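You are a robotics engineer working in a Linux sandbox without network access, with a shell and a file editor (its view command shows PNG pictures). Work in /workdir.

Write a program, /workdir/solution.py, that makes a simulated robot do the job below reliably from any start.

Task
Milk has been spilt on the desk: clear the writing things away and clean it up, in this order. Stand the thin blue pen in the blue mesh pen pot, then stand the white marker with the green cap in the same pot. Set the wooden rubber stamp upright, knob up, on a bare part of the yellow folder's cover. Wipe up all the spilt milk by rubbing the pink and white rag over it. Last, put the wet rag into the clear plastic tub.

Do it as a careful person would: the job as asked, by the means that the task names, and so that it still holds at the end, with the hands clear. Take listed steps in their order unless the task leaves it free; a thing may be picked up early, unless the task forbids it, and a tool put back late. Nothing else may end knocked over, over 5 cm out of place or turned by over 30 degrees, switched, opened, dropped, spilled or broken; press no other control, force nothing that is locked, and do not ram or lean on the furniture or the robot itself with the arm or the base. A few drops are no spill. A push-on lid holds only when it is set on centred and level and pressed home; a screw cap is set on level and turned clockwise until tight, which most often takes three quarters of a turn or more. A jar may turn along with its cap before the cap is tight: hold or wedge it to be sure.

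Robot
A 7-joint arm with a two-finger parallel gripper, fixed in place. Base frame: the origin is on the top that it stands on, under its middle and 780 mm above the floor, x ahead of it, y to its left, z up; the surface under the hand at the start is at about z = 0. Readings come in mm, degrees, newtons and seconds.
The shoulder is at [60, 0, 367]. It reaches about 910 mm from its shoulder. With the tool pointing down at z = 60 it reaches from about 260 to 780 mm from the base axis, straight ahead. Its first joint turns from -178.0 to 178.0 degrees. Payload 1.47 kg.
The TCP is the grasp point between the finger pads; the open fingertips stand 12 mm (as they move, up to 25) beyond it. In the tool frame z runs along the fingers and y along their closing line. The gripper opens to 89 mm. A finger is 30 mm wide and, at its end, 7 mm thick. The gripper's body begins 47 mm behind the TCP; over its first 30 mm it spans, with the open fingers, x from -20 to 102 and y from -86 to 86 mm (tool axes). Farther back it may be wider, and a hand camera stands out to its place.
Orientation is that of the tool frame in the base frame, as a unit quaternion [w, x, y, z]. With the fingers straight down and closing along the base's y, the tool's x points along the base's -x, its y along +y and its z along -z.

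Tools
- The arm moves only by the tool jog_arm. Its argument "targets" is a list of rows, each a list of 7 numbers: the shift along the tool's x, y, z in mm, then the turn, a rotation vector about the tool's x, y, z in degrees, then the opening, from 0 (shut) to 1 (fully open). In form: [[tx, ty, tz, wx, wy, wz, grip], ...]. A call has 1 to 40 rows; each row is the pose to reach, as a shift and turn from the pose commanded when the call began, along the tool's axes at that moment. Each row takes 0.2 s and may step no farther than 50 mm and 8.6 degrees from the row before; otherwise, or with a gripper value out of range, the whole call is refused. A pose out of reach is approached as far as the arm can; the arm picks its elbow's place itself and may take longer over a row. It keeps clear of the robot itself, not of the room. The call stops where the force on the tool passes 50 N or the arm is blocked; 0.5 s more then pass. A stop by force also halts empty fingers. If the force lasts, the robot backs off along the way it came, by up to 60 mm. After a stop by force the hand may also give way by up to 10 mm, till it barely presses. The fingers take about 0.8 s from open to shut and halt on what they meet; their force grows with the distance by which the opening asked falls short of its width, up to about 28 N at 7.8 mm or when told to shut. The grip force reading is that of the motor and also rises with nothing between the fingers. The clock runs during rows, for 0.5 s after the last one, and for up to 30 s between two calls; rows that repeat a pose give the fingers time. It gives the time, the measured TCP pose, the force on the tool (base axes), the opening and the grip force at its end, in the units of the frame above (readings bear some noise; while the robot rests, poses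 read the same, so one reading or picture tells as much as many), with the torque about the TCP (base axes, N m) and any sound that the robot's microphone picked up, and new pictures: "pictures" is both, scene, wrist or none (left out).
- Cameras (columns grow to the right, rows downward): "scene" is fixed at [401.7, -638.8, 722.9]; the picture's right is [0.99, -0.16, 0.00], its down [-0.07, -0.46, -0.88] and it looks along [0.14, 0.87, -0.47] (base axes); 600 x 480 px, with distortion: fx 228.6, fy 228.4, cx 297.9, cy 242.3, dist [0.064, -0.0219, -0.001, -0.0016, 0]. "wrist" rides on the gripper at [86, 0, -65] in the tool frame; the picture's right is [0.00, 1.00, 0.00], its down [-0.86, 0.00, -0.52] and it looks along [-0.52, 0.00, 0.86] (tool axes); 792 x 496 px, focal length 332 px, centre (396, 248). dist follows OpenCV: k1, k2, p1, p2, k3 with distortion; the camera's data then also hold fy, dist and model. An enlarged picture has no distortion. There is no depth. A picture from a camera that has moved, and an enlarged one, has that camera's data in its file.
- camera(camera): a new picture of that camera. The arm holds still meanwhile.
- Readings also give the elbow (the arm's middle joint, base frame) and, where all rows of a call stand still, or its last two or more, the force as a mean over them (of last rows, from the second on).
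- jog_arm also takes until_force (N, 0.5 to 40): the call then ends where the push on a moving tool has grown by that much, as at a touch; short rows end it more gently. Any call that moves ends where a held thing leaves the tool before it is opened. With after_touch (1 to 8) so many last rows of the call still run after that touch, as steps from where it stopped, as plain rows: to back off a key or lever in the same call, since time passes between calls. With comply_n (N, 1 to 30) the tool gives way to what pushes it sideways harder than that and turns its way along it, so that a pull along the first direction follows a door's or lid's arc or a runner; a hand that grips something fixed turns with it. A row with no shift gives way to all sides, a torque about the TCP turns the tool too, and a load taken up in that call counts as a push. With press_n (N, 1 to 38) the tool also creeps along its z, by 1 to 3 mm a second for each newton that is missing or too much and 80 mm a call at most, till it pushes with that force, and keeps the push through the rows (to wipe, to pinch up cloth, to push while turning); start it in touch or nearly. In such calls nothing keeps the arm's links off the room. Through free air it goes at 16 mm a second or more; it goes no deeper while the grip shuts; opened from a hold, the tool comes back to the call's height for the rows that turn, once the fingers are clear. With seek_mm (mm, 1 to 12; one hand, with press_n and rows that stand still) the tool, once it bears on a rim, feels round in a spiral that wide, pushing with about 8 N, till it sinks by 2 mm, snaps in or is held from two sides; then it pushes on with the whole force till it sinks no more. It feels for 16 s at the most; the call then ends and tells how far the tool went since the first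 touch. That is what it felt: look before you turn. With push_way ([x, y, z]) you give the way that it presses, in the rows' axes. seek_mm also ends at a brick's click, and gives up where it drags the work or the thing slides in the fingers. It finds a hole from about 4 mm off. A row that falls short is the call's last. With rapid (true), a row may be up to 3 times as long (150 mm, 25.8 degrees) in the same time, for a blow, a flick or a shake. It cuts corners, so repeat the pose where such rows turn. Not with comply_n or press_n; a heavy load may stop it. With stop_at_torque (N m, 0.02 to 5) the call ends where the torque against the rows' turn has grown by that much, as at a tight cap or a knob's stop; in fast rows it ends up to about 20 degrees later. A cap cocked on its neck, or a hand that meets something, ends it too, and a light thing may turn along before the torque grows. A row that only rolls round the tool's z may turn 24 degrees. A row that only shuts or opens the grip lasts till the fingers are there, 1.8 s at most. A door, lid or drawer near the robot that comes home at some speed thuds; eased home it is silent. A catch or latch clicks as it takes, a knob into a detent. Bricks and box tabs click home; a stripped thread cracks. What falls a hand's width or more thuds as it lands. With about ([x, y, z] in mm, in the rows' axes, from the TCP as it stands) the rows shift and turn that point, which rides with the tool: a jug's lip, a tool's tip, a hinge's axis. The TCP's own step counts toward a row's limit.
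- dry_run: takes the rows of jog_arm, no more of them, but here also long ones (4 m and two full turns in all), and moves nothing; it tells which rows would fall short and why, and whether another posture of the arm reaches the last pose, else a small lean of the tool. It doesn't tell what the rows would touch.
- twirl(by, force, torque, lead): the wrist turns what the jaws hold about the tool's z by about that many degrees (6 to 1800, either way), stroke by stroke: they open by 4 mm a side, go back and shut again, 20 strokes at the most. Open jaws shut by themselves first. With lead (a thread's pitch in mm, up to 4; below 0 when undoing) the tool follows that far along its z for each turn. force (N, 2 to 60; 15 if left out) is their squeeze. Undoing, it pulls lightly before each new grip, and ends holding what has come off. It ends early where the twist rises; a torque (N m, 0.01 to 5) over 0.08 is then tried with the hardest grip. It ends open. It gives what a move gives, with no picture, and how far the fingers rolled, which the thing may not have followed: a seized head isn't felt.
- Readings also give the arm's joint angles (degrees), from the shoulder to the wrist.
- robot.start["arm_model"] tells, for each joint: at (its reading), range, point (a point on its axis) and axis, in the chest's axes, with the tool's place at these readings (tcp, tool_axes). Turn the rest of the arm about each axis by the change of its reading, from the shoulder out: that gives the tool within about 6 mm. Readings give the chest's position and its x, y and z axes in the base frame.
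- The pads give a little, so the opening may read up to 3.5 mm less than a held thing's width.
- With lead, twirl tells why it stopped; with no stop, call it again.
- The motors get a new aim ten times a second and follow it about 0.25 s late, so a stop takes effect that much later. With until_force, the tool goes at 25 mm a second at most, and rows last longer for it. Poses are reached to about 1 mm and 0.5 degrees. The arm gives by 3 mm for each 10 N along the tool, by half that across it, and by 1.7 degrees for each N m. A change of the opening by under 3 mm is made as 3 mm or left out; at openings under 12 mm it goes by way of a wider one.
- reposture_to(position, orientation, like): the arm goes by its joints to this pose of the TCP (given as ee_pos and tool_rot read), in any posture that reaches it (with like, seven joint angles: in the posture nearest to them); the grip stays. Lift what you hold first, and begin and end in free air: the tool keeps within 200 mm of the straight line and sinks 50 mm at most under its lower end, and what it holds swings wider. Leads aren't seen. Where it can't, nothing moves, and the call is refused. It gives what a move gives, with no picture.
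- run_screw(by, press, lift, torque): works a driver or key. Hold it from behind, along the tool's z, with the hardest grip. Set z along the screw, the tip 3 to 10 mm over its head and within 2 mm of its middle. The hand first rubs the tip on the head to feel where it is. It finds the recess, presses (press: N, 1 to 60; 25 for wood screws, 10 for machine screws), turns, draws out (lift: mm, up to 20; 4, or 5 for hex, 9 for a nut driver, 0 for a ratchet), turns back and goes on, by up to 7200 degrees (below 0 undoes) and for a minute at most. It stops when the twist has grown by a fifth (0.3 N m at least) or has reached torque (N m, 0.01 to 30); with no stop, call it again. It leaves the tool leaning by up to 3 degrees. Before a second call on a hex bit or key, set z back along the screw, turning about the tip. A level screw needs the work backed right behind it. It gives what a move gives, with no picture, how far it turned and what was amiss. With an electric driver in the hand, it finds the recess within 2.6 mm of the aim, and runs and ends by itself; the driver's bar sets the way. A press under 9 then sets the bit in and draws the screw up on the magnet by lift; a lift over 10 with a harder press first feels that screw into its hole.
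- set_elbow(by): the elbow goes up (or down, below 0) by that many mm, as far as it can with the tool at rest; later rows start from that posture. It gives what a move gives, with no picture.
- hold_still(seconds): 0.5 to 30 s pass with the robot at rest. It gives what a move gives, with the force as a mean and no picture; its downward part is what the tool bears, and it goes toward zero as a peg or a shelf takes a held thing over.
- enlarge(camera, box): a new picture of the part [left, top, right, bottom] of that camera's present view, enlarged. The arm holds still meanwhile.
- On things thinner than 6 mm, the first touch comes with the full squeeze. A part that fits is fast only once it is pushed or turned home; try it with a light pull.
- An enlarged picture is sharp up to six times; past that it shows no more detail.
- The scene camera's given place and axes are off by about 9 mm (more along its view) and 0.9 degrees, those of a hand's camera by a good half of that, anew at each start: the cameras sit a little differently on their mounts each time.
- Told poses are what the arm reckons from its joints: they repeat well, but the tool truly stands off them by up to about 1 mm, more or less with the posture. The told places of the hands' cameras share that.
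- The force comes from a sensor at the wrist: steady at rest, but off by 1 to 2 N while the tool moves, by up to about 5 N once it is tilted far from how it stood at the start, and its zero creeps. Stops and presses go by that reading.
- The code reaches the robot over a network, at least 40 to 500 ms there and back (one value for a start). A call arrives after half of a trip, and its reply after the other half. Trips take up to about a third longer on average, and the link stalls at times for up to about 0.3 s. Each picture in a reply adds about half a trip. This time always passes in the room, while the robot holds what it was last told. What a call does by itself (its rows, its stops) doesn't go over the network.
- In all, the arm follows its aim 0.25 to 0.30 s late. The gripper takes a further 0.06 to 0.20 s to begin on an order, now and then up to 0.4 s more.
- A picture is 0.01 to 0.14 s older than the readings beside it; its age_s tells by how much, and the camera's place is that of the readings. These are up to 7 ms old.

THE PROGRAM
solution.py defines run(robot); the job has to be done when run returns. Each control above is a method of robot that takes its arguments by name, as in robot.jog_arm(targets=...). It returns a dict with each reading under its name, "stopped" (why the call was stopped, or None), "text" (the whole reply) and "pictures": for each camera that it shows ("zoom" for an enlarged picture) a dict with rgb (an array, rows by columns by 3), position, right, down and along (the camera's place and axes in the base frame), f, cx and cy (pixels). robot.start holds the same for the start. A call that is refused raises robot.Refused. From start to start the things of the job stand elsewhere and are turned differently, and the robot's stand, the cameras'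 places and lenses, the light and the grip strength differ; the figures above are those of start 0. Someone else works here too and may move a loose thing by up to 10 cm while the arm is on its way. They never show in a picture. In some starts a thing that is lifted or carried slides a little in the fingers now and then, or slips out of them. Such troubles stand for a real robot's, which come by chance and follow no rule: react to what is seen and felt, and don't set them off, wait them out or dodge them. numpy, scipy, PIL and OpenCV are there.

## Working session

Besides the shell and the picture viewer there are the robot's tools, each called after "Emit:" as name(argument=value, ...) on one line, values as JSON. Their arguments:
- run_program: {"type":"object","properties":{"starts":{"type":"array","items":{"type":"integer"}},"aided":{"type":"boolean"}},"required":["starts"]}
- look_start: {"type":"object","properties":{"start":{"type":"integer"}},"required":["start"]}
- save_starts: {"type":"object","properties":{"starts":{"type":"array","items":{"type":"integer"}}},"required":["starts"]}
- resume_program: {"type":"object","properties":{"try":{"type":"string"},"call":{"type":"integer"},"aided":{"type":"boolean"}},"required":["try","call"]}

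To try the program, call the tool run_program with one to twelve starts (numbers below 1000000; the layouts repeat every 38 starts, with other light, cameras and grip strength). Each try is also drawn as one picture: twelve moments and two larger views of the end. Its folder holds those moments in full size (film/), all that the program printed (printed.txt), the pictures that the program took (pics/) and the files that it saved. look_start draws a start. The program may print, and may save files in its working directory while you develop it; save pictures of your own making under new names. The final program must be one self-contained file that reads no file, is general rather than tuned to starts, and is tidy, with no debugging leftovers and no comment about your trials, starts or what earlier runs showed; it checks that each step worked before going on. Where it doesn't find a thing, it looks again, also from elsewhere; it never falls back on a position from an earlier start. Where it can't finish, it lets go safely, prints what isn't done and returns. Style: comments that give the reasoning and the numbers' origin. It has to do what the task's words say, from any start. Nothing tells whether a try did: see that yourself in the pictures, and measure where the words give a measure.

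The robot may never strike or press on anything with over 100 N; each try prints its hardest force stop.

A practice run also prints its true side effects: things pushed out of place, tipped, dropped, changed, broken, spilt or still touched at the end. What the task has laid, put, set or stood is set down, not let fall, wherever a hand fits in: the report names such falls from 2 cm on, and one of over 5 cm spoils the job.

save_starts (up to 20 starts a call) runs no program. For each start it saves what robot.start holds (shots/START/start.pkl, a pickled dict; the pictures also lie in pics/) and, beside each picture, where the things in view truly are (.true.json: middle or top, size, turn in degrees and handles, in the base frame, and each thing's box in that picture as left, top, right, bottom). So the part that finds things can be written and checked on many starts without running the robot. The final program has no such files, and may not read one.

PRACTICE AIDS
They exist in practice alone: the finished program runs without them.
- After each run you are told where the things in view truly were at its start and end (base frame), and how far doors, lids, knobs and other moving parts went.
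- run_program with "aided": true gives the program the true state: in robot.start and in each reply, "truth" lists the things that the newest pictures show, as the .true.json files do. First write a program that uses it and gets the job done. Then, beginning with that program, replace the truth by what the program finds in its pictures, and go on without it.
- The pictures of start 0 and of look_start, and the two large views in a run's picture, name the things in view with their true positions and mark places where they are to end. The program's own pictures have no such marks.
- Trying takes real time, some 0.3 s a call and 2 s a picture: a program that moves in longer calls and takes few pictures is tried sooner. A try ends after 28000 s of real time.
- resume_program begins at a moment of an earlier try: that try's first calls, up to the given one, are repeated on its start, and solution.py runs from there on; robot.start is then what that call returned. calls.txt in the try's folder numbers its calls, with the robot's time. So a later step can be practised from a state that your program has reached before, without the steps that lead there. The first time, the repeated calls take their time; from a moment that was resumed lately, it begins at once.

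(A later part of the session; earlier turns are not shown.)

```bash
cd /workdir; cat src/p0*.py 2>/dev/null; cat src/p1_geometry.py
```

```text
"""Clears the writing things off a desk, wipes up spilt milk and puts the rag away.

Everything is found with the wrist camera, which is first calibrated on the pattern
of the desk cloth. Each grip and each put-down is picked from many candidate poses by
reach and by clearance, and each step is checked by eye or by touch before the next.
Units: mm, degrees and newtons, in the robot's base frame; the desk top is z = 0.
"""
import functools
import itertools
import math
from collections import namedtuple

import cv2
import numpy as np
from scipy import ndimage, optimize
from scipy.spatial.transform import Rotation


class Trouble(Exception):
    """An attempt went wrong in a way that a fresh look may mend."""


# ----------------------------------------------------------------------------------
# Vectors and solids. Functions take single values or arrays of them alike.
# ----------------------------------------------------------------------------------

UP = np.array([0.0, 0.0, 1.0])
Pose = namedtuple("Pose", "pos rot")


def length(v):
    return np.linalg.norm(v, axis=-1)


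def unit(v):
    v = np.asarray(v, float)
    return v / np.maximum(length(v), 1e-9)[..., None]


def dot(a, b):
    return (a * b).sum(-1, keepdims=True)


def level(v):
    """The horizontal part of a vector."""
    return np.asarray(v, float) * [1, 1, 0]


def at_height(point, z):
    return np.array([point[0], point[1], z], float)


def heading(degrees):
    a = np.radians(degrees)
    return np.stack([np.cos(a), np.sin(a), np.zeros_like(a)], -1)


def bearing(v):
    return np.degrees(np.arctan2(v[..., 1], v[..., 0]))


def turn(axis, degrees):
    """Matrices that turn about the axis by the angle."""
    vectors = unit(axis) * np.radians(degrees)[..., None]
    matrices = Rotation.from_rotvec(vectors.reshape(-1, 3)).as_matrix()
    return matrices.reshape(vectors.shape[:-1] + (3, 3))


def angle_about(a, b, axis):
    return np.degrees(np.arctan2(dot(np.cross(a, b), axis), dot(a, b)))[..., 0]


def angle_between(a, b):
    return np.degrees(np.arccos(np.clip(dot(unit(a), unit(b))[..., 0], -1, 1)))


def frame(z, y):
    """Axes (as columns) with this z and with y as near to the given one as can be."""
    z = unit(z)
    y = unit(y - dot(y, z) * z)
    return np.stack([np.cross(y, z), y, np.broadcast_to(z, y.shape)], -1)


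def apply(rot, v):
    return np.einsum("...ij,...j->...i", rot, v)


def combinations(*choices):
    """One flat array for each list of choices, together running through all mixes."""
    return [g.ravel() for g in np.meshgrid(*map(np.atleast_1d, choices), indexing="ij")]


def pick(poses, index):
    return Pose(poses.pos[index], poses.rot[index])


def shifted(pose, by):
    return Pose(pose.pos + by, pose.rot)


def compose(a, b):
    return Pose(a.pos + apply(a.rot, b.pos), a.rot @ b.rot)


def invert(pose):
    back = np.swapaxes(pose.rot, -1, -2)
    return Pose(-apply(back, pose.pos), back)


def between(a, b, shares):
    """Poses on the straight way from a to b, turning about one axis."""
    spin = Rotation.from_matrix(a.rot.T @ b.rot).as_rotvec()
    return Pose(a.pos + np.outer(shares, b.pos - a.pos),
                a.rot @ Rotation.from_rotvec(np.outer(shares, spin)).as_matrix())


def outside(excess):
    """Signed distance to a solid, from the distances beyond its pairs of faces."""
    return length(np.maximum(excess, 0)) + np.minimum(excess.max(-1), 0)


def block(centre, axes, half):
    return lambda p: outside(np.abs((p - centre) @ axes) - half)


def drum(centre, radius, top):
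    return lambda p: outside(np.stack([length(p[..., :2] - centre[:2]) - radius,
                                       p[..., 2] - top], -1))


def wall(outline, top):
    """A thin upright wall along the line where the function `outline` is zero."""
    return lambda p: outside(np.stack([np.abs(outline(p)) - 2, p[..., 2] - top], -1))


def rod(a, b, radius):
    def distance(p):
        share = np.clip(dot(p - a, b - a) / dot(b - a, b - a), 0, 1)
        return length(p - a - share * (b - a)) - radius
    return distance


# ----------------------------------------------------------------------------------
# The arm. Lengths are those of robot.start["arm_model"] turned back to its rest posture.
# ----------------------------------------------------------------------------------

SHOULDER = np.array([60.0, 0.0, 367.0])
UPPER_ARM = np.array([52.5, 0.0, 293.0])     # shoulder to elbow
FOREARM = np.array([77.5, 0.0, -342.5])      # elbow to wrist
WRIST_ASIDE, WRIST_BACK = 76.0, 247.0        # the wrist, seen from the TCP
JOINT_LOW = np.array([-175, -116, -175, -3, -175, -95, -175.0])
JOINT_HIGH = np.array([175, 118, 175, 181, 175, 178, 175.0])
FULL_OPENING = 88.8


def forward(joints):
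    """Tool poses and spheres round the arm's links, for rows of joint angles."""
    q = np.asarray(joints, float).T
    sideways = np.array([0.0, 1.0, 0.0])
    upper = turn(UP, q[0]) @ turn(sideways, q[1]) @ turn(UP, q[2])
    fore = upper @ turn(sideways, q[3] - 180)
    hand = fore @ turn(-UP, q[4]) @ turn(sideways, q[5])
    elbow = SHOULDER + upper @ UPPER_ARM
    wrist = elbow + fore @ FOREARM
    tool = Pose(wrist + hand @ np.array([WRIST_ASIDE, 0, -WRIST_BACK]),
                hand @ turn(-UP, q[6]) * [1, -1, -1])
    # The wrist's motor stands out along the sixth axis; both sides are kept clear.
    motor, back = 55 * hand[..., 1], fore[..., 2]
    links = [wrist + motor, wrist - motor, wrist + 80 * back + motor, wrist + 80 * back - motor,
             wrist + 170 * back, wrist + 260 * back, elbow]
    return tool, np.stack(links, -2)


LINK_RADII = np.array([48, 48, 48, 48, 55, 65, 90.0])


def inverse(poses, side, swivel):
    """Joint angles for tool poses, with a flag for those that are truly reached.

    side is the sign of the sixth joint; swivel swings the elbow away from straight up.
    The wrist's place and the forearm's direction depend on each other, so both are iterated.
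    """
    upper, fore = length(UPPER_ARM), length(FOREARM)
    upper_bend = math.atan2(UPPER_ARM[0], UPPER_ARM[2])
    fore_bend = math.atan2(FOREARM[0], -FOREARM[2])
    fingers = poses.rot[..., 2]
    behind = poses.pos - WRIST_BACK * fingers - SHOULDER
    swivel, side = np.radians(swivel)[..., None], np.asarray(side)[..., None]
    aside = side * unit(behind - dot(behind, fingers) * fingers)
    for _ in range(16):
        span = behind - WRIST_ASIDE * aside
        reach = length(span)[..., None]
        out = span / reach
        up = unit(UP - out[..., 2:] * out)
        up = up * np.cos(swivel) + np.cross(out, up) * np.sin(swivel)
        at_wrist = fore_bend + np.arccos(np.clip(
            (fore ** 2 + reach ** 2 - upper ** 2) / (2 * fore * reach), -1, 1))
        fifth = np.cos(at_wrist) * out - np.sin(at_wrist) * up
        change = side * unit(fifth - dot(fifth, fingers) * fingers) - aside
        aside = unit(aside + 0.7 * change)
    at_shoulder = upper_bend + np.arccos(np.clip(
        (upper ** 2 + reach ** 2 - fore ** 2) / (2 * upper * reach), -1, 1))
    third = np.cos(at_shoulder) * out + np.sin(at_shoulder) * up
    fourth, sixth = np.cross(up, out), np.cross(aside, fingers)
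    second = unit(np.cross(UP, third))
    second = second * np.sign(dot(second, fourth))
    joints = np.stack([bearing(second) - 90, angle_about(UP, third, second),
                       angle_about(second, fourth, third),
                       np.degrees(at_shoulder + at_wrist)[..., 0],
                       angle_about(fourth, sixth, fifth), angle_about(fifth, fingers, sixth),
                       angle_about(aside, poses.rot[..., 0], fingers)], -1)
    joints[..., 0] = (joints[..., 0] + 180) % 360 - 180
    # The stretched arm spans 649 mm; 3 mm are kept so that the elbow never locks.
    reached = (length(change) < 0.02) & (reach[..., 0] < upper + fore - 3)
    reached &= ((joints > JOINT_LOW + 4) & (joints < JOINT_HIGH - 4)).all(-1)
    return joints, reached


def strain(joints):
    """How awkward a posture is: a joint near its end, a straight wrist or elbow, leaning back."""
    room = np.minimum(joints - JOINT_LOW, JOINT_HIGH - joints)
    return ((np.maximum(25 - room, 0) / 15) ** 2).sum(-1) \
        + (np.maximum(25 - np.abs(joints[..., 5]), 0) / 12) ** 2 \
        + (np.maximum(50 - joints[..., 3], 0) / 12) ** 2 \
        + (np.maximum(-40 - joints[..., 1], 0) / 10) ** 2 \
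        + (joints[..., 4] / 130) ** 4 + (joints[..., 0] / 110) ** 4


# ----------------------------------------------------------------------------------
# The hand, in tool axes. The stated sizes are filled out from pictures of it.
# ----------------------------------------------------------------------------------

FINGER_WIDTH, FINGER_THICKNESS = 30.0, 7.0
CAMERA_PLACE = np.array([86.0, 0.0, -65.0])
CAMERA_AXES = frame([-0.517, 0.0, 0.856], np.array([-0.856, 0.0, -0.517]))
# Things are looked at 8 degrees above the picture's middle, where no finger hides them.
CAMERA_AIM = unit([-math.sin(math.radians(23)), 0.0, math.cos(math.radians(23))])


def fingertip(opening):
    """How far the tips stand beyond the TCP: they ride on 55 mm links (12 open, 25 shut)."""
    return math.sqrt(55 ** 2 - (opening / 2 - 9) ** 2) - 29.9


def tip_corners(opening):
    x, y = FINGER_WIDTH / 2, opening / 2 + FINGER_THICKNESS
    return np.stack(combinations([-x, x], [-y, y], fingertip(opening)), -1)


def tip_drop(rot, opening):
    """How far the lowest corner of a fingertip lies below the TCP."""
    return -(rot[..., 2, :] @ tip_corners(opening).T).min(-1)


def finger_spheres(opening):
    """Rows of x, y, z and radius that cover both fingers and their links."""
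    y, z = opening / 2, fingertip(opening)
    link = math.asin((y - 9) / 55) + math.radians(21)
    one = [(x, y + 3.5, z - back, 4) for x in (-11, 0, 11) for back in (4, 13)]
    one += [(x, y + 8, z - back, 8) for x in (-8, 8) for back in (27, 37, 47)]
    one += [(0, y + 18, z - 50, 9), (0, y + 26, z - 61, 10),
            (0, 35 + 48 * math.sin(link), -91 + 48 * math.cos(link), 10)]
    one = np.array(one, float)
    return np.vstack([one, one * [1, -1, 1, 1]])


BODY_SPHERES = np.array(
    [(x, y, -56, 9) for x in (-11, 11) for y in (-40, -14, 14, 40)]
    + [(0, y, -80, 25) for y in (-26, 0, 26)] + [(0, y, -113, 37) for y in (-15, 15)]
    + [(-39, y, z, 14) for y in (-7, 7) for z in (-80, -102)]    # box on the back
    + [(0, -45, -140, 11)]                                   # cable socket
    + [(0, 0, z, 46) for z in (-155, -195, -235, -265)]      # flange and last link
    + [(94, 0, -78, 23), (65, 0, -100, 10)], float)          # camera and its stalk


def finger_outlines(tool, opening):
    """For each finger, the corners of a hull round it, in the base frame."""
    y, z = opening / 2, fingertip(opening)
    corners = np.array([(x, y + out, z - back) for x in (-16.5, 16.5) for out, back in
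                        ((-1.5, -1.5), (9, -1.5), (-1.5, 60), (19, 40))]
                       + [(0, y + 36, z - 60), (0, y - 5, z - 75)])
    return [tool.pos + corners * [1, side, 1] @ tool.rot.T for side in (1, -1)]


def arm_outlines(tool, joints):
    """The same for the hand's body, its camera, and each link down to the stand."""
    body = np.column_stack([tool.pos + BODY_SPHERES[:, :3] @ tool.rot.T, BODY_SPHERES[:, 3]])
    links = np.column_stack([forward([joints])[1][0], LINK_RADII])
    shoulder, foot = [*SHOULDER, 85], [*at_height(SHOULDER, 100), 64]
    ways = unit(np.stack(combinations(*[[-1, 0, 1]] * 3), -1))
    return [(part[:, None, :3] + part[:, None, 3:] * ways).reshape(-1, 3) for part in map(np.array, (
        body[:-2], body[-2:], [body[-3], *links[:2]], links, [links[-1], shoulder], [shoulder, foot]))]


def gap(solids, centres, radii):
    """The least distance from each set of spheres to the solids."""
    return np.min([(solid(centres) - radii).min(-1) for solid in solids], 0)


def gap_at(solids, poses, spheres):
    """The same for spheres that ride with each of the poses."""
    centres = poses.pos[..., None, :] + spheres[:, :3] @ np.swapaxes(poses.rot, -1, -2)
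    return gap(solids, centres, spheres[:, 3])


def desk(p):
    return p[..., 2]


def hand_gap(solids, poses, opening):
    """Clearance of the hand; only the fingers may come down to the desk."""
    return np.minimum(gap_at(solids, poses, finger_spheres(opening)),
                      gap_at(solids + [desk], poses, BODY_SPHERES))


def tightness(clearance, wanted=14.0, least=0.0):
    """The cost of a clearance: none from the wanted one on, endless below the least."""
    return np.where(clearance < least, np.inf,
                    8 * (np.maximum(wanted - clearance, 0) / wanted) ** 2)


def best_postures(stations, solids, near, swing):
    """For each candidate, the easiest posture that passes through all its stations.

    stations is a list of pose arrays of one length. Returns the cost and the joint angles
    at the first station; a joint that must turn by `swing` from the angles `near` costs 1.
    """
    side, swivel = (c[:, None] for c in combinations([1, -1], [0.0, -25, 25, -50, 50]))
    cost, first = (swivel / 40) ** 2, None
    for poses in stations:
        joints, reached = inverse(poses, side, swivel)
        links = forward(joints[reached])[1] if reached.any() else np.zeros((0, 7, 3))
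        extra = np.full(reached.shape, np.inf)
        extra[reached] = strain(joints[reached]) \
            + tightness(gap(solids + [desk], links, LINK_RADII), 30)
        if first is None:
            first = joints
        # The wrist must not have to pass a joint's end between two stations.
        extra[np.abs(joints - first)[..., 4:].max(-1) > 110] = np.inf
        cost = cost + extra / len(stations)
    cost = cost + (np.abs(first - near).max(-1) / swing) ** 2
    best, each = cost.argmin(0), np.arange(cost.shape[1])
    return cost[best, each], first[best, each]


Option = namedtuple("Option", "cost index joints")


def rank(cost, stations, solids, near, swing=170, shortlist=250):
    """The candidates that the arm can do, cheapest first, taken in batches by their own cost."""
    order = np.argsort(cost, kind="stable")
    order = order[np.isfinite(cost[order])]
    options = []
    for begin in range(0, len(order), shortlist):
        batch = order[begin:begin + shortlist]
        if options and cost[batch[0]] > options[0].cost - 0.5:
            break
        extra, joints = best_postures([pick(s, batch) for s in stations], solids, near, swing)
        options += [Option(cost[i] + e, i, q) for i, e, q in zip(batch, extra, joints) if e < np.inf]
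        options.sort(key=lambda option: option.cost)
    return options
```

```bash
cd /workdir; cat src/p2_arm.py
```

```text
# ----------------------------------------------------------------------------------
# Moving the arm
# ----------------------------------------------------------------------------------

# The robot's own stand, measured in wrist pictures: a raised plate on a round foot,
# the arm's column, and a pole behind it.
STAND = [block(np.array([0.0, 53.0, 82.0]), np.eye(3), np.array([135.0, 176.0, 16.0])),
         drum(np.zeros(3), 115, 70), drum(SHOULDER, 64, 112), drum(SHOULDER, 55, 300),
         drum(np.array([-104.0, 179.0]), 35, 1200)]
NO_LOAD = np.zeros((0, 4))
GIVE = 0.3      # mm for each newton, as stated for the arm


class Arm:
    """The robot's tools, spoken to in base-frame poses and in millimetres of opening."""

    def __init__(self, robot):
        self.robot = robot
        self.reply = robot.start
        self.opening = FULL_OPENING      # as last asked
        self.load = NO_LOAD              # spheres round the held thing, in tool axes
        self.limp = False                # whether they hang straight down instead

    @property
    def pose(self):
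        w, x, y, z = self.reply["tool_rot"]
        return Pose(np.array(self.reply["ee_pos"], float),
                    Rotation.from_quat([x, y, z, w]).as_matrix())

    @property
    def joints(self):
        return np.array(self.reply["joint angles"], float)

    @property
    def width(self):
        return self.reply["gripper_width"]

    def waypoints(self, path, step, step_angle=7.0):
        """Poses along straight lines from here through the path, at most a step apart."""
        legs = []
        for a, b in zip([self.pose, *path], path):
            angle = math.degrees(Rotation.from_matrix(a.rot.T @ b.rot).magnitude())
            count = max(1, math.ceil(max(length(b.pos - a.pos) / step, angle / step_angle)))
            legs.append(between(a, b, np.arange(1, count + 1) / count))
        return Pose(*map(np.concatenate, zip(*legs)))

    def rows(self, origin, poses):
        local = compose(invert(origin), poses)
        return np.column_stack([local.pos, Rotation.from_matrix(local.rot).as_rotvec(degrees=True),
                                np.full(len(local.pos), self.opening / FULL_OPENING)]).tolist()

    def follow(self, *path, speed=170, **options):
        """Moves through the poses; tells whether nothing stopped it. A row lasts 0.2 s."""
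        origin, poses = self.pose, self.waypoints(path, 0.2 * speed)
        for begin in range(0, len(poses.pos), 40):
            part = pick(poses, slice(begin, begin + 40))
            self.reply = self.robot.jog_arm(targets=self.rows(origin, part), **options)
            if self.reply["stopped"]:
                return False
            origin = pick(part, -1)
        return True

    def go(self, *path, **options):
        """Like follow, where any stop is unexpected."""
        if not self.follow(*path, **options):
            raise Trouble("the arm was stopped: " + self.reply["stopped"])

    def can_follow(self, *path):
        rows = self.rows(self.pose, self.waypoints(path, 80, 20))
        return "would fall short" not in self.robot.dry_run(targets=rows)

    def touch_down(self, pose, beyond):
        """Sinks to the pose, or a little beyond, until the tool or its load bears on something.

        The last millimetres go at 5 mm/s, since a stop takes effect 0.25 s late. Then the tool
        rises again by as much as it has been bent. Returns how far above the pose it ends.
        """
        free = self.rest()[2]
        if self.follow(shifted(pose, 4 * UP), speed=25, until_force=5):
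            self.follow(shifted(pose, -beyond * UP), speed=5, until_force=3.5)
        push = self.rest()[2] - free
        if push > 2:
            self.follow(shifted(self.pose, GIVE * (push - 0.5) * UP))
        return self.pose.pos[2] - pose.pos[2]

    def wipe(self, poses, force=6.0):
        """Slides through the poses at 110 mm/s, while the robot keeps pressing down."""
        for begin in range(0, len(poses.pos), 25):
            part, here = pick(poses, slice(begin, begin + 25)), self.pose
            self.go(*(Pose(at_height(pos, here.pos[2]), rot) for pos, rot in zip(*part)), speed=125,
                    press_n=force, push_way=(-UP @ here.rot).tolist())

    def set_jaws(self, opening):
        self.opening = min(opening, FULL_OPENING)
        self.reply = self.robot.jog_arm(targets=[[0] * 6 + [self.opening / FULL_OPENING]])

    def rest(self, seconds=0.5):
        """Waits, and gives the mean force on the tool."""
        self.reply = self.robot.hold_still(seconds=seconds)
        return np.array(self.reply["ft_force"], float)

    def clearance(self, poses, solids):
        """For each pose, the least distance of the hand and its load from the solids and the desk."""
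        solids = solids + [desk]
        clearance = gap_at(solids, poses, np.vstack([finger_spheres(self.width), BODY_SPHERES]))
        if len(self.load):
            riding = Pose(poses.pos, np.eye(3)) if self.limp else poses
            clearance = np.minimum(clearance, gap_at(solids, riding, self.load))
        return clearance

    def way_gap(self, postures, solids):
        """The least clearance of arm, hand and load as the joints go through the postures."""
        poses, links = forward(np.vstack([np.linspace(a, b, 16)
                                          for a, b in zip(postures, postures[1:])]))
        return min(*self.clearance(poses, solids), *gap(solids + [desk], links, LINK_RADII))

    def travel(self, goal, solids):
        """Goes to a posture by the joints; tells whether there was a way.

        Where need be, the shoulder lifts the hand over things, or the upper arm leans forward,
        away from the pole, while the elbow lifts the hand.
        """
        start, ways = self.joints, [[self.joints, goal]]
        for size, (shoulder, elbow) in itertools.product((8, 16, 26, 38), ((-1, 0), (1, -1.3))):
            detour = size * np.array([0, shoulder, 0, elbow, 0, 0, 0])
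            ways += [[start, start + share * (goal - start) + detour, goal]
                     for share in (0.5, 0.25, 0.75)]
            ways += [[start, start + detour, goal + detour, goal]]
        enough = min(30, self.way_gap([start, start], solids), self.way_gap([goal, goal], solids))
        best, best_gap = None, min(enough, 4) - 2
        for way in ways:
            clearance = self.way_gap(way, solids)
            if clearance > best_gap + (0 if best is None else 4):
                best, best_gap = way, clearance
            if best_gap > enough - 4:
                break
        return best is not None and all(map(self.take_posture, best[1:]))

    def take_posture(self, joints):
        """One reposture_to call; False where the robot refuses it."""
        pose = pick(forward([joints])[0], 0)
        x, y, z, w = Rotation.from_matrix(pose.rot).as_quat().tolist()
        try:
            self.reply = self.robot.reposture_to(position=pose.pos.tolist(),
                                                 orientation=[w, x, y, z], like=joints.tolist())
        except self.robot.Refused:
            return False
        if self.reply["stopped"]:
            raise Trouble("the arm was stopped: " + self.reply["stopped"])
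        return True

    def carry(self, goal, joints, solids):
        """Takes the load to a pose along straight lines, which keep it over the desk.

        It goes no higher than it must to pass everything by 18 mm. Where the wrist can't follow
        such lines, it goes by the joints. Tells whether there was a way.
        """
        start = self.pose
        enough = min(18, self.clearance(start, solids), self.clearance(goal, solids)) - 2
        for height in max(start.pos[2], goal.pos[2]) + np.arange(0, 160, 25):
            path = [Pose(at_height(end.pos, height), end.rot) for end in (start, goal)] + [goal]
            if self.clearance(self.waypoints(path, 12), solids).min() >= enough:
                if not self.can_follow(*path):
                    break
                self.go(*path)
                return True
        return self.travel(joints, solids)
```

```bash
cd /workdir; cat src/p3_view.py src/p4_find.py
```

```text
# ----------------------------------------------------------------------------------
# Pictures
# ----------------------------------------------------------------------------------

def lookup(image, pixels):
    """The image's values at these (column, row) places; 0 outside it."""
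    flat = pixels.reshape(-1, 2).astype(np.float32)
    if not len(flat):
        return np.zeros(pixels.shape[:-1] + image.shape[2:], image.dtype)
    # cv2.remap wants a map of two dimensions, each below 32767.
    padded = np.resize(flat, (math.ceil(len(flat) / 1024), 1024, 2))
    values = cv2.remap(image, padded, None, cv2.INTER_LINEAR).reshape((-1,) + image.shape[2:])
    return values[:len(flat)].reshape(pixels.shape[:-1] + image.shape[2:])


def blur(image, sigma):
    return cv2.GaussianBlur(image, (0, 0), sigma)


class Chart:
    """A square grid laid over the desk, for redrawing pictures as seen from straight above."""

    def __init__(self, centre, half, step):
        self.step = step
        self.corner = level(centre) - [half, half, 0]
        ticks = np.arange(0, 2 * half + step / 2, step)
        x, y = np.meshgrid(ticks, ticks)
        self.points = self.corner + np.stack([x, y, np.zeros_like(x)], -1)

    def point(self, column, row):
        return self.corner + self.step * np.stack([column, row, np.zeros_like(row)], -1)

    def cell(self, points):
        return (points - self.corner)[..., :2] / self.step

    def disc(self, diameter):
        size = 2 * round(diameter / self.step / 2) + 1
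        return cv2.getStructuringElement(cv2.MORPH_ELLIPSE, (size, size))

    def grown(self, mask, by):
        """The mask with its outline moved outward by so many mm; inward, if below 0."""
        change = cv2.dilate if by > 0 else cv2.erode
        return change(mask.astype(np.uint8), self.disc(2 * abs(by))) > 0

    def opened(self, mask, radius):
        return self.grown(self.grown(mask, -radius), radius)

    def closed(self, mask, radius):
        return self.grown(self.grown(mask, radius), -radius)

    def depth(self, mask):
        """How far each cell lies inside the mask."""
        return ndimage.distance_transform_edt(mask) * self.step


def ramp(x, zero, one):
    """0 at the first limit and 1 at the second, level beyond both."""
    return np.clip((x - zero) / (one - zero), 0, 1)


# How far a pixel has each colour, from red = log(R/G) and yellow = log(G/B), both 0 on the
# white paper, and light, which is 0 on the brighter parts of the picture. Measured (red,
# yellow): pen and pot (-0.27, -0.38), cap (-0.6, 0.64), folder (0.32, 1.45), wood (0.3, 0.57),
# tub (0.11, 0.03), milk (-0.01, 0.07), the rag's pink (0.5, -0.15) and white (0.04, 0.12),
# the desk cloth's cream (0.12, 0.28), brown (0.35, 0.3) and orange (0.26, 0.62).
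COLOURS = {
    "blue": lambda red, yellow, light: ramp(yellow, -0.02, -0.26) * ramp(red, 0.05, -0.08),
    "green": lambda red, yellow, light: ramp(red, -0.15, -0.45) * ramp(yellow, 0.05, 0.25),
    "yellow": lambda red, yellow, light: (ramp(yellow - 2 * red, 0.3, 0.5) * ramp(yellow, 0.7, 0.95)
                                          * ramp(red, 0.02, 0.12)),
    "wood": lambda red, yellow, light: (ramp(yellow, 0.33, 0.45) * ramp(yellow - 2 * red, 0.42, 0.26)
                                        * ramp(red, 0.16, 0.22)),
    "lilac": lambda red, yellow, light: (ramp(yellow - red, 0.1, -0.04) * ramp(yellow, 0.24, 0.08)
                                         * ramp(red, 0.04, 0.08) * ramp(red, 0.33, 0.22)),
    "pink": lambda red, yellow, light: (ramp(red, 0.2, 0.35) * ramp(yellow, 0.08, -0.02)
                                        * ramp(light, -1.3, -0.9)),
    "white": lambda red, yellow, light: (ramp(np.abs(red), 0.13, 0.07) * ramp(yellow, 0.23, 0.16)
                                         * ramp(yellow, -0.14, -0.06) * ramp(light, -1.1, -0.7)),
    "dark": lambda red, yellow, light: (ramp(np.abs(red), 0.2, 0.1) * ramp(np.abs(yellow), 0.3, 0.18)
                                        * ramp(light, -0.5, -0.85)),
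    "smooth": lambda red, yellow, light: ramp(blur(np.abs(light - blur(light, 3)), 3), 0.045, 0.02),
    "cloth": lambda red, yellow, light: ramp(red, 0.04, 0.09) * ramp(yellow, 0.14, 0.22),
}


class View:
    """One picture with its camera. Hidden lists the robot's parts that may block its sight."""

    def __init__(self, picture, hidden):
        self.rgb = np.asarray(picture["rgb"], np.uint8)
        self.focal, self.middle = picture["f"], np.array([picture["cx"], picture["cy"]])
        self.told_axes = np.stack([picture[k] for k in ("right", "down", "along")], -1)
        self.told_place = np.array(picture["position"], float)
        self.hidden = hidden
        self.correct(np.zeros(6), np.zeros(2))

    def correct(self, mount, cast):
        """Sets the camera's mounting error (shift, and turn in degrees) and its colour cast."""
        self.place = self.told_place + self.told_axes @ mount[:3]
        self.axes = self.told_axes @ Rotation.from_rotvec(mount[3:], degrees=True).as_matrix()
        self.mount, self.cast, self.maps = mount, cast, {}

    def pixel(self, points):
        local = (points - self.place) @ self.axes
        return self.middle - 0.5 + self.focal * local[..., :2] / np.maximum(local[..., 2:], 1.0)

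    def ray(self, pixels):
        local = (np.asarray(pixels, float) + 0.5 - self.middle) / self.focal
        return np.concatenate([local, np.ones_like(local[..., :1])], -1) @ self.axes.T

    def on_plane(self, pixels, z=0.0):
        rays = self.ray(pixels)
        return self.place + rays * (z - self.place[2]) / np.minimum(rays[..., 2:], -1e-3)

    def sample(self, image, points):
        return lookup(image, self.pixel(points))

    def logs(self):
        """log(R/G), log(G/B) and the log of the brightness; a slight blur tames the grain."""
        logs = np.log(blur(self.rgb.astype(np.float32), 0.7) + 2)
        return np.dstack([logs[..., 0] - logs[..., 1], logs[..., 1] - logs[..., 2], logs.mean(2)])

    def colour(self, name):
        """A map of how far each pixel has the colour; black pixels have none but "dark"."""
        if name not in self.maps:
            red, yellow, light = np.moveaxis(self.logs, -1, 0)
            share = COLOURS[name](red - self.cast[0], yellow - self.cast[1],
                                  light - np.percentile(light[::4, ::4], 90))
            if name != "dark":
                share = share * ramp(self.rgb.max(2), 18.0, 34.0)
            self.maps[name] = (share * self.clear).astype(np.float32)
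        return self.maps[name]

    def mark_raised_wood(self, others):
        """Adds the colour "raised wood": wood where other views show something else on the desk.

        The cloth's orange has the stamp's colour, but it lies flat and so looks alike from all sides.
        """
        rows, columns = np.mgrid[0.5:self.rgb.shape[0]:2, 0.5:self.rgb.shape[1]:2]
        pixels = np.dstack([columns, rows])
        spots, own, clear = self.on_plane(pixels), lookup(self.logs, pixels), lookup(self.clear, pixels)
        least, total, count = np.ones_like(clear), 0.03, 0.1      # unseen spots get 0.3
        for other in others:
            if length(other.place - self.place) > 60:
                both = (clear * other.sample(other.clear, spots) > 0.99).astype(np.float32)
                change = (own - other.sample(other.logs, spots)) * both[..., None]
                change[..., :2] -= (self.cast - other.cast) * both[..., None]
                # Exposure and the arm's soft shadow change the brightness of wide areas.
                change[..., 2] -= blur(change[..., 2], 14) / (blur(both, 14) + 1e-3)
                unlike = ramp(blur(length(blur(change, 0.8)), 1.0), 0.07, 0.18)
                least = np.where(both > 0, np.minimum(least, unlike), least)
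                total, count = total + both * unlike, count + both
        # The least misses where the stamp overlaps itself; the mean also marks what it hides.
        raised = ((np.minimum(least, total / count) + total / count) / 2).astype(np.float32)
        self.maps["raised wood"] = self.colour("wood") * cv2.resize(raised, self.rgb.shape[1::-1])

    @property
    def clear(self):
        """1 where the picture shows the room, 0 where the robot is."""
        if "clear" not in self.maps:
            self.maps["clear"] = mask = np.ones(self.rgb.shape[:2], np.float32)
            for corners in self.hidden:
                pixels = np.round(np.clip(self.pixel(corners), -2e4, 2e4)).astype(np.int32)
                cv2.fillConvexPoly(mask, cv2.convexHull(pixels), 0.0)
        return self.maps["clear"]


def matched_pixels(first, second, chart):
    """Pixels of two views that show the same spots, matched in their redrawn top views."""
    greys, seen = [], True
    for view in (first, second):
        grey = np.log(view.sample(view.rgb.astype(np.float32).mean(2), chart.points) + 8)
        # Taking out the local mean makes the match blind to shadows and exposure.
        grey = blur(grey, 1.0) - blur(grey, 12)
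        greys.append(np.clip(128 + 200 * grey, 0, 255).astype(np.uint8))
        seen = seen & (view.sample(view.clear, chart.points) > 0.99)
    seen = cv2.erode(seen.astype(np.uint8), chart.disc(50))
    corners = cv2.goodFeaturesToTrack(greys[0], 250, 0.08, 10, mask=seen, blockSize=9)
    if corners is None:
        return np.zeros((0, 2)), np.zeros((0, 2))
    flow = dict(winSize=(21, 21), maxLevel=3)
    there, found, misfit = cv2.calcOpticalFlowPyrLK(greys[0], greys[1], corners, None, **flow)
    back = cv2.calcOpticalFlowPyrLK(greys[1], greys[0], there, None, **flow)[0]
    good = ((found > 0) & (misfit < 14) & (length(back - corners) < 0.4))[:, 0]
    return (first.pixel(chart.point(*corners[good, 0].T)),
            second.pixel(chart.point(*there[good, 0].T)))


def calibrate(views, pairs, chart, doubt):
    """The mounting error of the views' camera: it makes the pairs agree on the desk's pattern.

    doubt is its stated size (mm, degrees), which holds the fit where matches are few.
    Also returns how many matches agree.
    """
    matches = [(a, b, *matched_pixels(a, b, chart)) for a, b in pairs]

    def misfit(mount):
        for view in views:
            view.correct(mount, view.cast)
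        errors = [(a.on_plane(in_a) - b.on_plane(in_b))[:, :2].ravel() for a, b, in_a, in_b in matches]
        return np.concatenate(errors + [mount / np.repeat(doubt, 3)])

    mount = views[0].mount
    # Matches on things above the desk disagree; a narrowing robust loss drops them.
    for scale in (8.0, 3.0, 1.2, 0.5):
        mount = optimize.least_squares(misfit, mount, loss="cauchy", f_scale=scale,
                                       x_scale=[1, 1, 1, 0.1, 0.1, 0.1], max_nfev=25).x
    return mount, int((np.abs(misfit(mount)) < 1).sum() / 2)


def cast_between(views, known, points):
    """The colour cast of the views' camera, from spots that views of a known cast show as well."""
    changes = []
    for a, b in itertools.product(views, known):
        both = points[a.sample(a.clear, points) * b.sample(b.clear, points) > 0.99]
        changes.append((a.sample(a.logs, both) - b.sample(b.logs, both))[:, :2] + b.cast)
    return np.median(np.vstack(changes + [np.zeros((1, 2))]), 0)


# ----------------------------------------------------------------------------------
# Finding things. A rigid thing is a set of coloured edges; its pose is the one at which
# the pictures show each colour inside its edge and not outside. Sizes are from pictures.
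# ----------------------------------------------------------------------------------

# A faint edge may have its own colour on both sides; there any step in the picture counts.
Edge = namedtuple("Edge", "colour weight inside outside faint", defaults=[False])
Fit = namedtuple("Fit", "pose score")


def edge(colour, weight, points, outward, depths, faint=False):
    """Pairs of probes astride an outline; mixed depths give both a wide and a sharp optimum."""
    depth = np.resize(np.array(depths, float), points.shape[-2])[:, None]
    return Edge(colour, weight, points - depth * outward, points + depth * outward, faint)


def circle(count):
    return heading(np.arange(count) * 360 / count)


def yaws(step, span=360):
    return turn(UP, np.arange(0.0, span, step))


def oblong(half_x, half_y, count):
    """Points along the straight parts of a rectangle's four sides, and their outward normals."""
    normals = np.repeat(circle(4), count, 0)
    along = np.cross(UP, normals) * np.tile(np.linspace(-0.75, 0.75, count), 4)[:, None]
    return (normals + along) * [half_x, half_y, 0], normals


class Stick:
    """A pen or marker. Its z runs from the end that should stand uppermost to the other one."""
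    sure = 0.55                          # the least score that is taken for a sighting
    slants, best_slant = np.arange(40, 101, 10), 58      # between the fingers and its lower end
    rise = 118.0                         # it comes down from 20 mm over the pot's rim

    def __init__(self, name, half, radius, bands, holds, pot_allowance):
        self.name, self.half, self.radius = name, half, radius
        self.pot_allowance = pot_allowance      # makes up for the contrast that is lost in the pot
        self.bands = bands      # colour, from, to, weight
        self.holds = holds      # place along z, and its cost: near an end, for the pot is deep
        self.colour, begin, end, _ = bands[0]
        self.coloured = np.linspace(begin + 20, end - 20, 3)
        self.spheres = np.array([(0, 0, z, radius)
                                 for z in np.linspace(radius - half, half - radius, 15)])

    def ends(self, pose):
        """Both ends, the lower one first."""
        reach = self.half * pose.rot[:, 2] * math.copysign(1, pose.rot[2, 2])
        return pose.pos - reach, pose.pos + reach

    def solid(self, pose):
        return rod(*self.ends(pose), self.radius + 1)

    def edges(self, eye):
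        front = unit(level(eye))[:, None]
        side = np.cross(UP, front)
        for colour, begin, end, weight in self.bands:
            count = max(2, round((end - begin) / 8))
            middle = np.linspace(begin + 3, end - 3, count).repeat(2)[:, None] * UP
            outward = side * np.resize([1, -1], 2 * count)[:, None]
            yield edge(colour, 0.75 * weight, middle + self.radius * outward, outward,
                       [2, 2, 3.5, 3.5])
            ends = np.tile([begin, end], 3)[:, None] * UP + 0.8 * self.radius * front
            yield edge(colour, 0.25 * weight, ends, np.tile([-1, 1], 3)[:, None] * UP,
                       [1.5, 1.5, 3, 3, 6, 6])


class Pot:
    """The mesh is nearly clear; its solid floor and its rim show."""
    name, sure = "pot", 0.42
    radius, height, floor = 40.0, 98.0, 2.0

    def solid(self, pose):
        return wall(lambda p: length(level(p - pose.pos)) - self.radius + 1, self.height)

    def edges(self, eye):
        outward = circle(24)
        yield edge("blue", 0.4, self.radius * outward + self.floor * UP, outward, [3, 6, 12])
        rim = (self.radius - 1) * outward + (self.height - 3) * UP
        across = unit(np.cross(np.cross(UP, outward), eye[:, None] - rim))
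        yield Edge("blue", 0.6, rim, rim + np.resize([5, 7, -6], 24)[:, None] * across)


class Tub:
    """Its long side is its x. The floor shows best; the rim where no wall lies behind it."""
    name, sure = "tub", 0.38
    half, height = np.array([80.0, 55.0]), 60.0

    def beyond_rim(self, pose, points):
        return outside(np.abs((points - pose.pos) @ pose.rot[:, :2]) - self.half)

    def solid(self, pose):
        return wall(lambda p: self.beyond_rim(pose, p) + 2, self.height)

    def edges(self, eye):
        floor, outward = oblong(*(self.half - 6), 8)
        yield edge("lilac", 0.6, floor, outward, [3, 6, 12, 20])
        rim = oblong(*self.half, 8)[0] + self.height * UP
        facing = dot(eye[:, None] - rim, outward - 0.1 * UP) > 0
        yield edge("lilac", 0.4, np.where(facing, floor, rim), outward, [2, 4, 8])


class Folder:
    """The yellow cover, on a sloping stack. Its x is its long side; x and y lead off the robot."""
    name, half = "folder", np.array([175.0, 124.5])

    def solid(self, pose):
        # The blue folders under it stand out by up to 50 mm toward the robot.
        return block(pose.pos + pose.rot @ [3, -25, -28], pose.rot, np.array([182, 150, 30]))


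class Stamp:
    """Its origin is the middle of its sole, its x the sole's long side. It is held by its knob."""
    name, sure = "stamp", 0.5
    half, knob, radius = np.array([31.0, 16.0, 10.5]), 62.0, 15.5
    holds, slants, best_slant, rise = [(knob, 0)], np.arange(0, 71, 10), 30, 40.0
    spheres = np.array([(0, 0, knob, radius)] + [(x, y, 10, 10) for x in (-22, 0, 22) for y in (-7, 7)])

    def solid(self, pose):
        body = block(pose.pos + self.half[2] * pose.rot[:, 2], pose.rot, self.half)
        handle = rod(pose.pos, pose.pos + self.knob * pose.rot[:, 2], self.radius + 1)
        return lambda p: np.minimum(body(p), handle(p))

    def edges(self, eye):
        """On the cloth's orange it shows by a fine outline alone, round a knob without pattern."""
        towards, knob = unit(eye - self.knob * UP), self.knob * UP
        outward = circle(20) @ frame(towards, np.cross(towards, UP + 1e-3)).mT
        yield edge("wood", 0.45, knob + self.radius * outward, outward, [1.3], faint=True)
        yield edge("wood", -0.25, knob + 0.6 * self.radius * outward, outward, [1.3], faint=True)
        yield edge("raised wood", 0.1, knob + self.radius * outward, outward, [3, 7])
        # The block's outline is made of two of the four rounded edges along each axis.
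        axes, signs, shares = combinations(range(3), [1, -1], [-0.7, 0, 0.7])
        along = np.eye(3)[axes]
        outward = signs[:, None] * unit(np.cross(along, eye[:, None]))
        rim = (np.sign(outward) + shares[:, None] * along + UP) * (self.half - 1.6)
        yield edge("wood", 0.25, rim, outward, [1.3], faint=True)
        core = np.vstack([knob + 10 * circle(8), np.outer([25, 35, 45, 53, 61, 70], UP),
                          np.stack(combinations([-24, -10, 10, 24], [-9, 9], 16), -1)])
        yield Edge("raised wood", 0.3, core, None)


class Rag:
    """A pinched fold holds the fingers 3.6 mm apart; the rest hangs 145 mm below their tips."""
    name, radius, rise = "rag", 1.0, 185.0
    spheres = np.array([(0, 0, -80, 45), (0, 0, -125, 45.0)])
    hull = np.vstack([radius * circle(8) + z * UP for radius, z in ((22, 8), (60, -70), (60, -155))])


PEN = Stick("pen", 71, 4.8, [("blue", -62, 20, 0.65), ("dark", 20, 53, 0.35)],
            [(-52, 0), (-45, 0.4), (-36, 1.5), (42, 2.5), (34, 3.5)], 0.13)
MARKER = Stick("marker", 68, 9, [("green", -68, -20, 0.55), ("white", -20, 61, 0.35),
                                 ("green", 61, 68, 0.1)],
               [(-52, 0), (-45, 0.4), (-37, 1.5), (52, 1), (45, 1.4), (37, 2.5)], 0.27)
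POT, TUB, FOLDER, STAMP, RAG = Pot(), Tub(), Folder(), Stamp(), Rag()
RIGID = (POT, TUB, PEN, MARKER, STAMP)      # the pot first: the sticks are also sought in it


def contrast(view, part, inside, outside):
    """How clearly the view shows an edge at each pair of probes, and whether it shows them."""
    colour, seen = lookup(view.colour(part.colour), inside), lookup(view.clear, inside)
    if outside is None:
        return colour, seen
    seen = seen * lookup(view.clear, outside)
    if part.faint:
        step = ramp(length(lookup(view.logs, inside) - lookup(view.logs, outside)), 0.04, 0.2)
        return step * (0.3 + 0.7 * colour), seen
    return colour - lookup(view.colour(part.colour), outside), seen


def appraise(thing, poses, views):
    """For each pose, the mean contrast across the thing's edges (1 at best), and its sight.

    The sight is the number of whole views that the probes in view add up to.
    """
    sums, counts, weights = {}, {}, {}
    for view in views:
        for i, part in enumerate(thing.edges(apply(poses.rot.mT, view.place - poses.pos))):
            pixels = [None if probes is None else view.pixel(poses.pos[:, None] + probes @ poses.rot.mT)
                      for probes in (part.inside, part.outside)]
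            values, seen = contrast(view, part, *pixels)
            sums[i] = sums.get(i, 0) + (values * seen).mean(1)
            counts[i] = counts.get(i, 0) + seen.mean(1)
            weights[i] = part.weight
    # What few of the views show, or only in part, doesn't count in full.
    enough = np.interp(len(views), [1, 2, 7], [0.6, 0.8, 2.5])
    return (sum(weights[i] * sums[i] / np.maximum(counts[i], enough) for i in sums),
            np.mean(list(counts.values()), 0))


def score(thing, poses, views):
    return appraise(thing, poses, views)[0]


def freedoms(shifts, turns):
    """The ways in which a fit may move a thing: rows of a shift and a turn, each a first step."""
    return np.array([[*s, 0, 0, 0] for s in shifts] + [[0, 0, 0, *t] for t in turns], float)


SLIDING = freedoms(4 * np.eye(3)[:2], [6 * UP])
FLOATING = freedoms(4 * np.eye(3), 4 * np.eye(3))


def fit(thing, starts, views, ways, keep=8):
    """Cross-entropy search: a cloud of poses round each good start draws in on its best sixth."""
    poses = pick(starts, np.argsort(-score(thing, starts, views))[:keep])
    random, count, size = np.random.default_rng(0), len(poses.pos), 18 * len(ways)
    mean, cloud = np.zeros((count, 1, len(ways))), np.tile(np.eye(len(ways)), (count, 1, 1))

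    def moved(steps):
        moves = steps @ ways
        turns = turn(moves[..., 3:], length(moves[..., 3:]))
        return Pose((poses.pos[:, None] + moves[..., :3]).reshape(-1, 3),
                    (turns @ poses.rot[:, None]).reshape(-1, 3, 3))

    for rounds in range(3 * len(ways)):
        steps = random.normal(size=(len(mean), size, len(ways))) @ np.linalg.cholesky(cloud).mT
        scores = score(thing, moved(mean + steps), views).reshape(-1, size)
        best = np.take_along_axis(steps, np.argsort(-scores)[:, :size // 6, None], 1)
        mean = mean + best.mean(1, keepdims=True)
        cloud = 0.4 * cloud + 0.6 * best.mT @ best / (size // 6)
        if rounds == 3:      # by now the two best clouds have shown themselves
            left = np.argsort(-scores.max(1))[:2]
            poses, mean, cloud = pick(poses, left), mean[left], cloud[left]
    scores = score(thing, moved(mean), views)
    return Fit(pick(moved(mean), scores.argmax()), scores.max())


def fit_in_pot(stick, pot, views):
    """The likeliest of all the ways in which a stick can stand in the pot.

    The pen's blue is lost against the pot's, so a stroke of its colour also counts where it is
    darker than both its sides. A view counts as far as it shows the stick from the side.
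    """
    disc = (35 - stick.radius) * np.vstack([k / 4 * circle(max(6 * k, 1)) for k in range(5)])
    mouth = np.vstack([disc[:37], (37 - stick.radius) * circle(60)]) + (POT.height - 2) * UP
    foot, top, sign = combinations(range(len(disc)), range(len(mouth)), [1, -1])
    upward = unit(mouth[top] - disc[foot])
    poses = Pose(pot.pos + disc[foot] + 3 * UP + stick.half * upward,
                 frame(sign[:, None] * upward, np.array([0, 1.0, 0])))
    scores, axes = stick.pot_allowance, poses.rot[:, None, :, 2]
    for colour, begin, end, _ in stick.bands:
        middle = poses.pos[:, None] + np.arange(begin + 4, end, 8.0)[:, None] * axes
        total, sight = 0, 0
        for view in views:
            side, pixels = np.cross(axes, unit(view.place - middle)), view.pixel(middle)
            across = view.pixel(middle + stick.radius * unit(side)) - pixels
            maps = np.dstack([view.colour(colour), view.logs[..., 2]])
            left, right, *inner = (lookup(maps, pixels + k * across) for k in (-1.55, 1.55, -0.5, 0.5))
            share, light = np.moveaxis(np.mean(inner, 0), -1, 0)
            steps = [np.maximum(share - beside[..., 0], share * ramp(beside[..., 1] - light, 0, 0.25))
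                     for beside in (left, right)]
            seen = lookup(view.clear, pixels) * ramp(length(side), 0.1, 0.45)
            total, sight = total + (np.minimum(*steps) * seen).mean(1), sight + seen.mean(1)
        scores = scores + total / np.maximum(sight, 1.3) / len(stick.bands)
    return Fit(pick(poses, scores.argmax()), scores.max())


def overlay(views, colour, points):
    """How far the views that see these points agree that they have the colour."""
    total = sum(view.sample(view.colour(colour), points) for view in views)
    return total / np.maximum(sum(view.sample(view.clear, points) for view in views), 1)


def peaks(chart, values, size, count):
    """The places of the strongest patches of about this size."""
    values = blur(values, size / chart.step / 3)
    rows, columns = np.nonzero((values >= cv2.dilate(values, chart.disc(size))) & (values > 0.05))
    best = np.argsort(-values[rows, columns])[:count]
    return chart.point(columns[best], rows[best])


def patches(mask):
    """The connected parts of a mask, largest first."""
    labels, count = ndimage.label(mask)
    return [labels == i + 1 for i in np.argsort(-np.bincount(labels.ravel())[1:])[:min(count, 12)]]


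def spread(points, rots, anchors=0):
    """Poses of all these orientations that bring a place along the thing's z to each point."""
    point, rot, anchor = combinations(np.arange(len(points)), np.arange(len(rots)), anchors)
    return Pose(points[point] - anchor[:, None] * rots[rot, :, 2], rots[rot])
```

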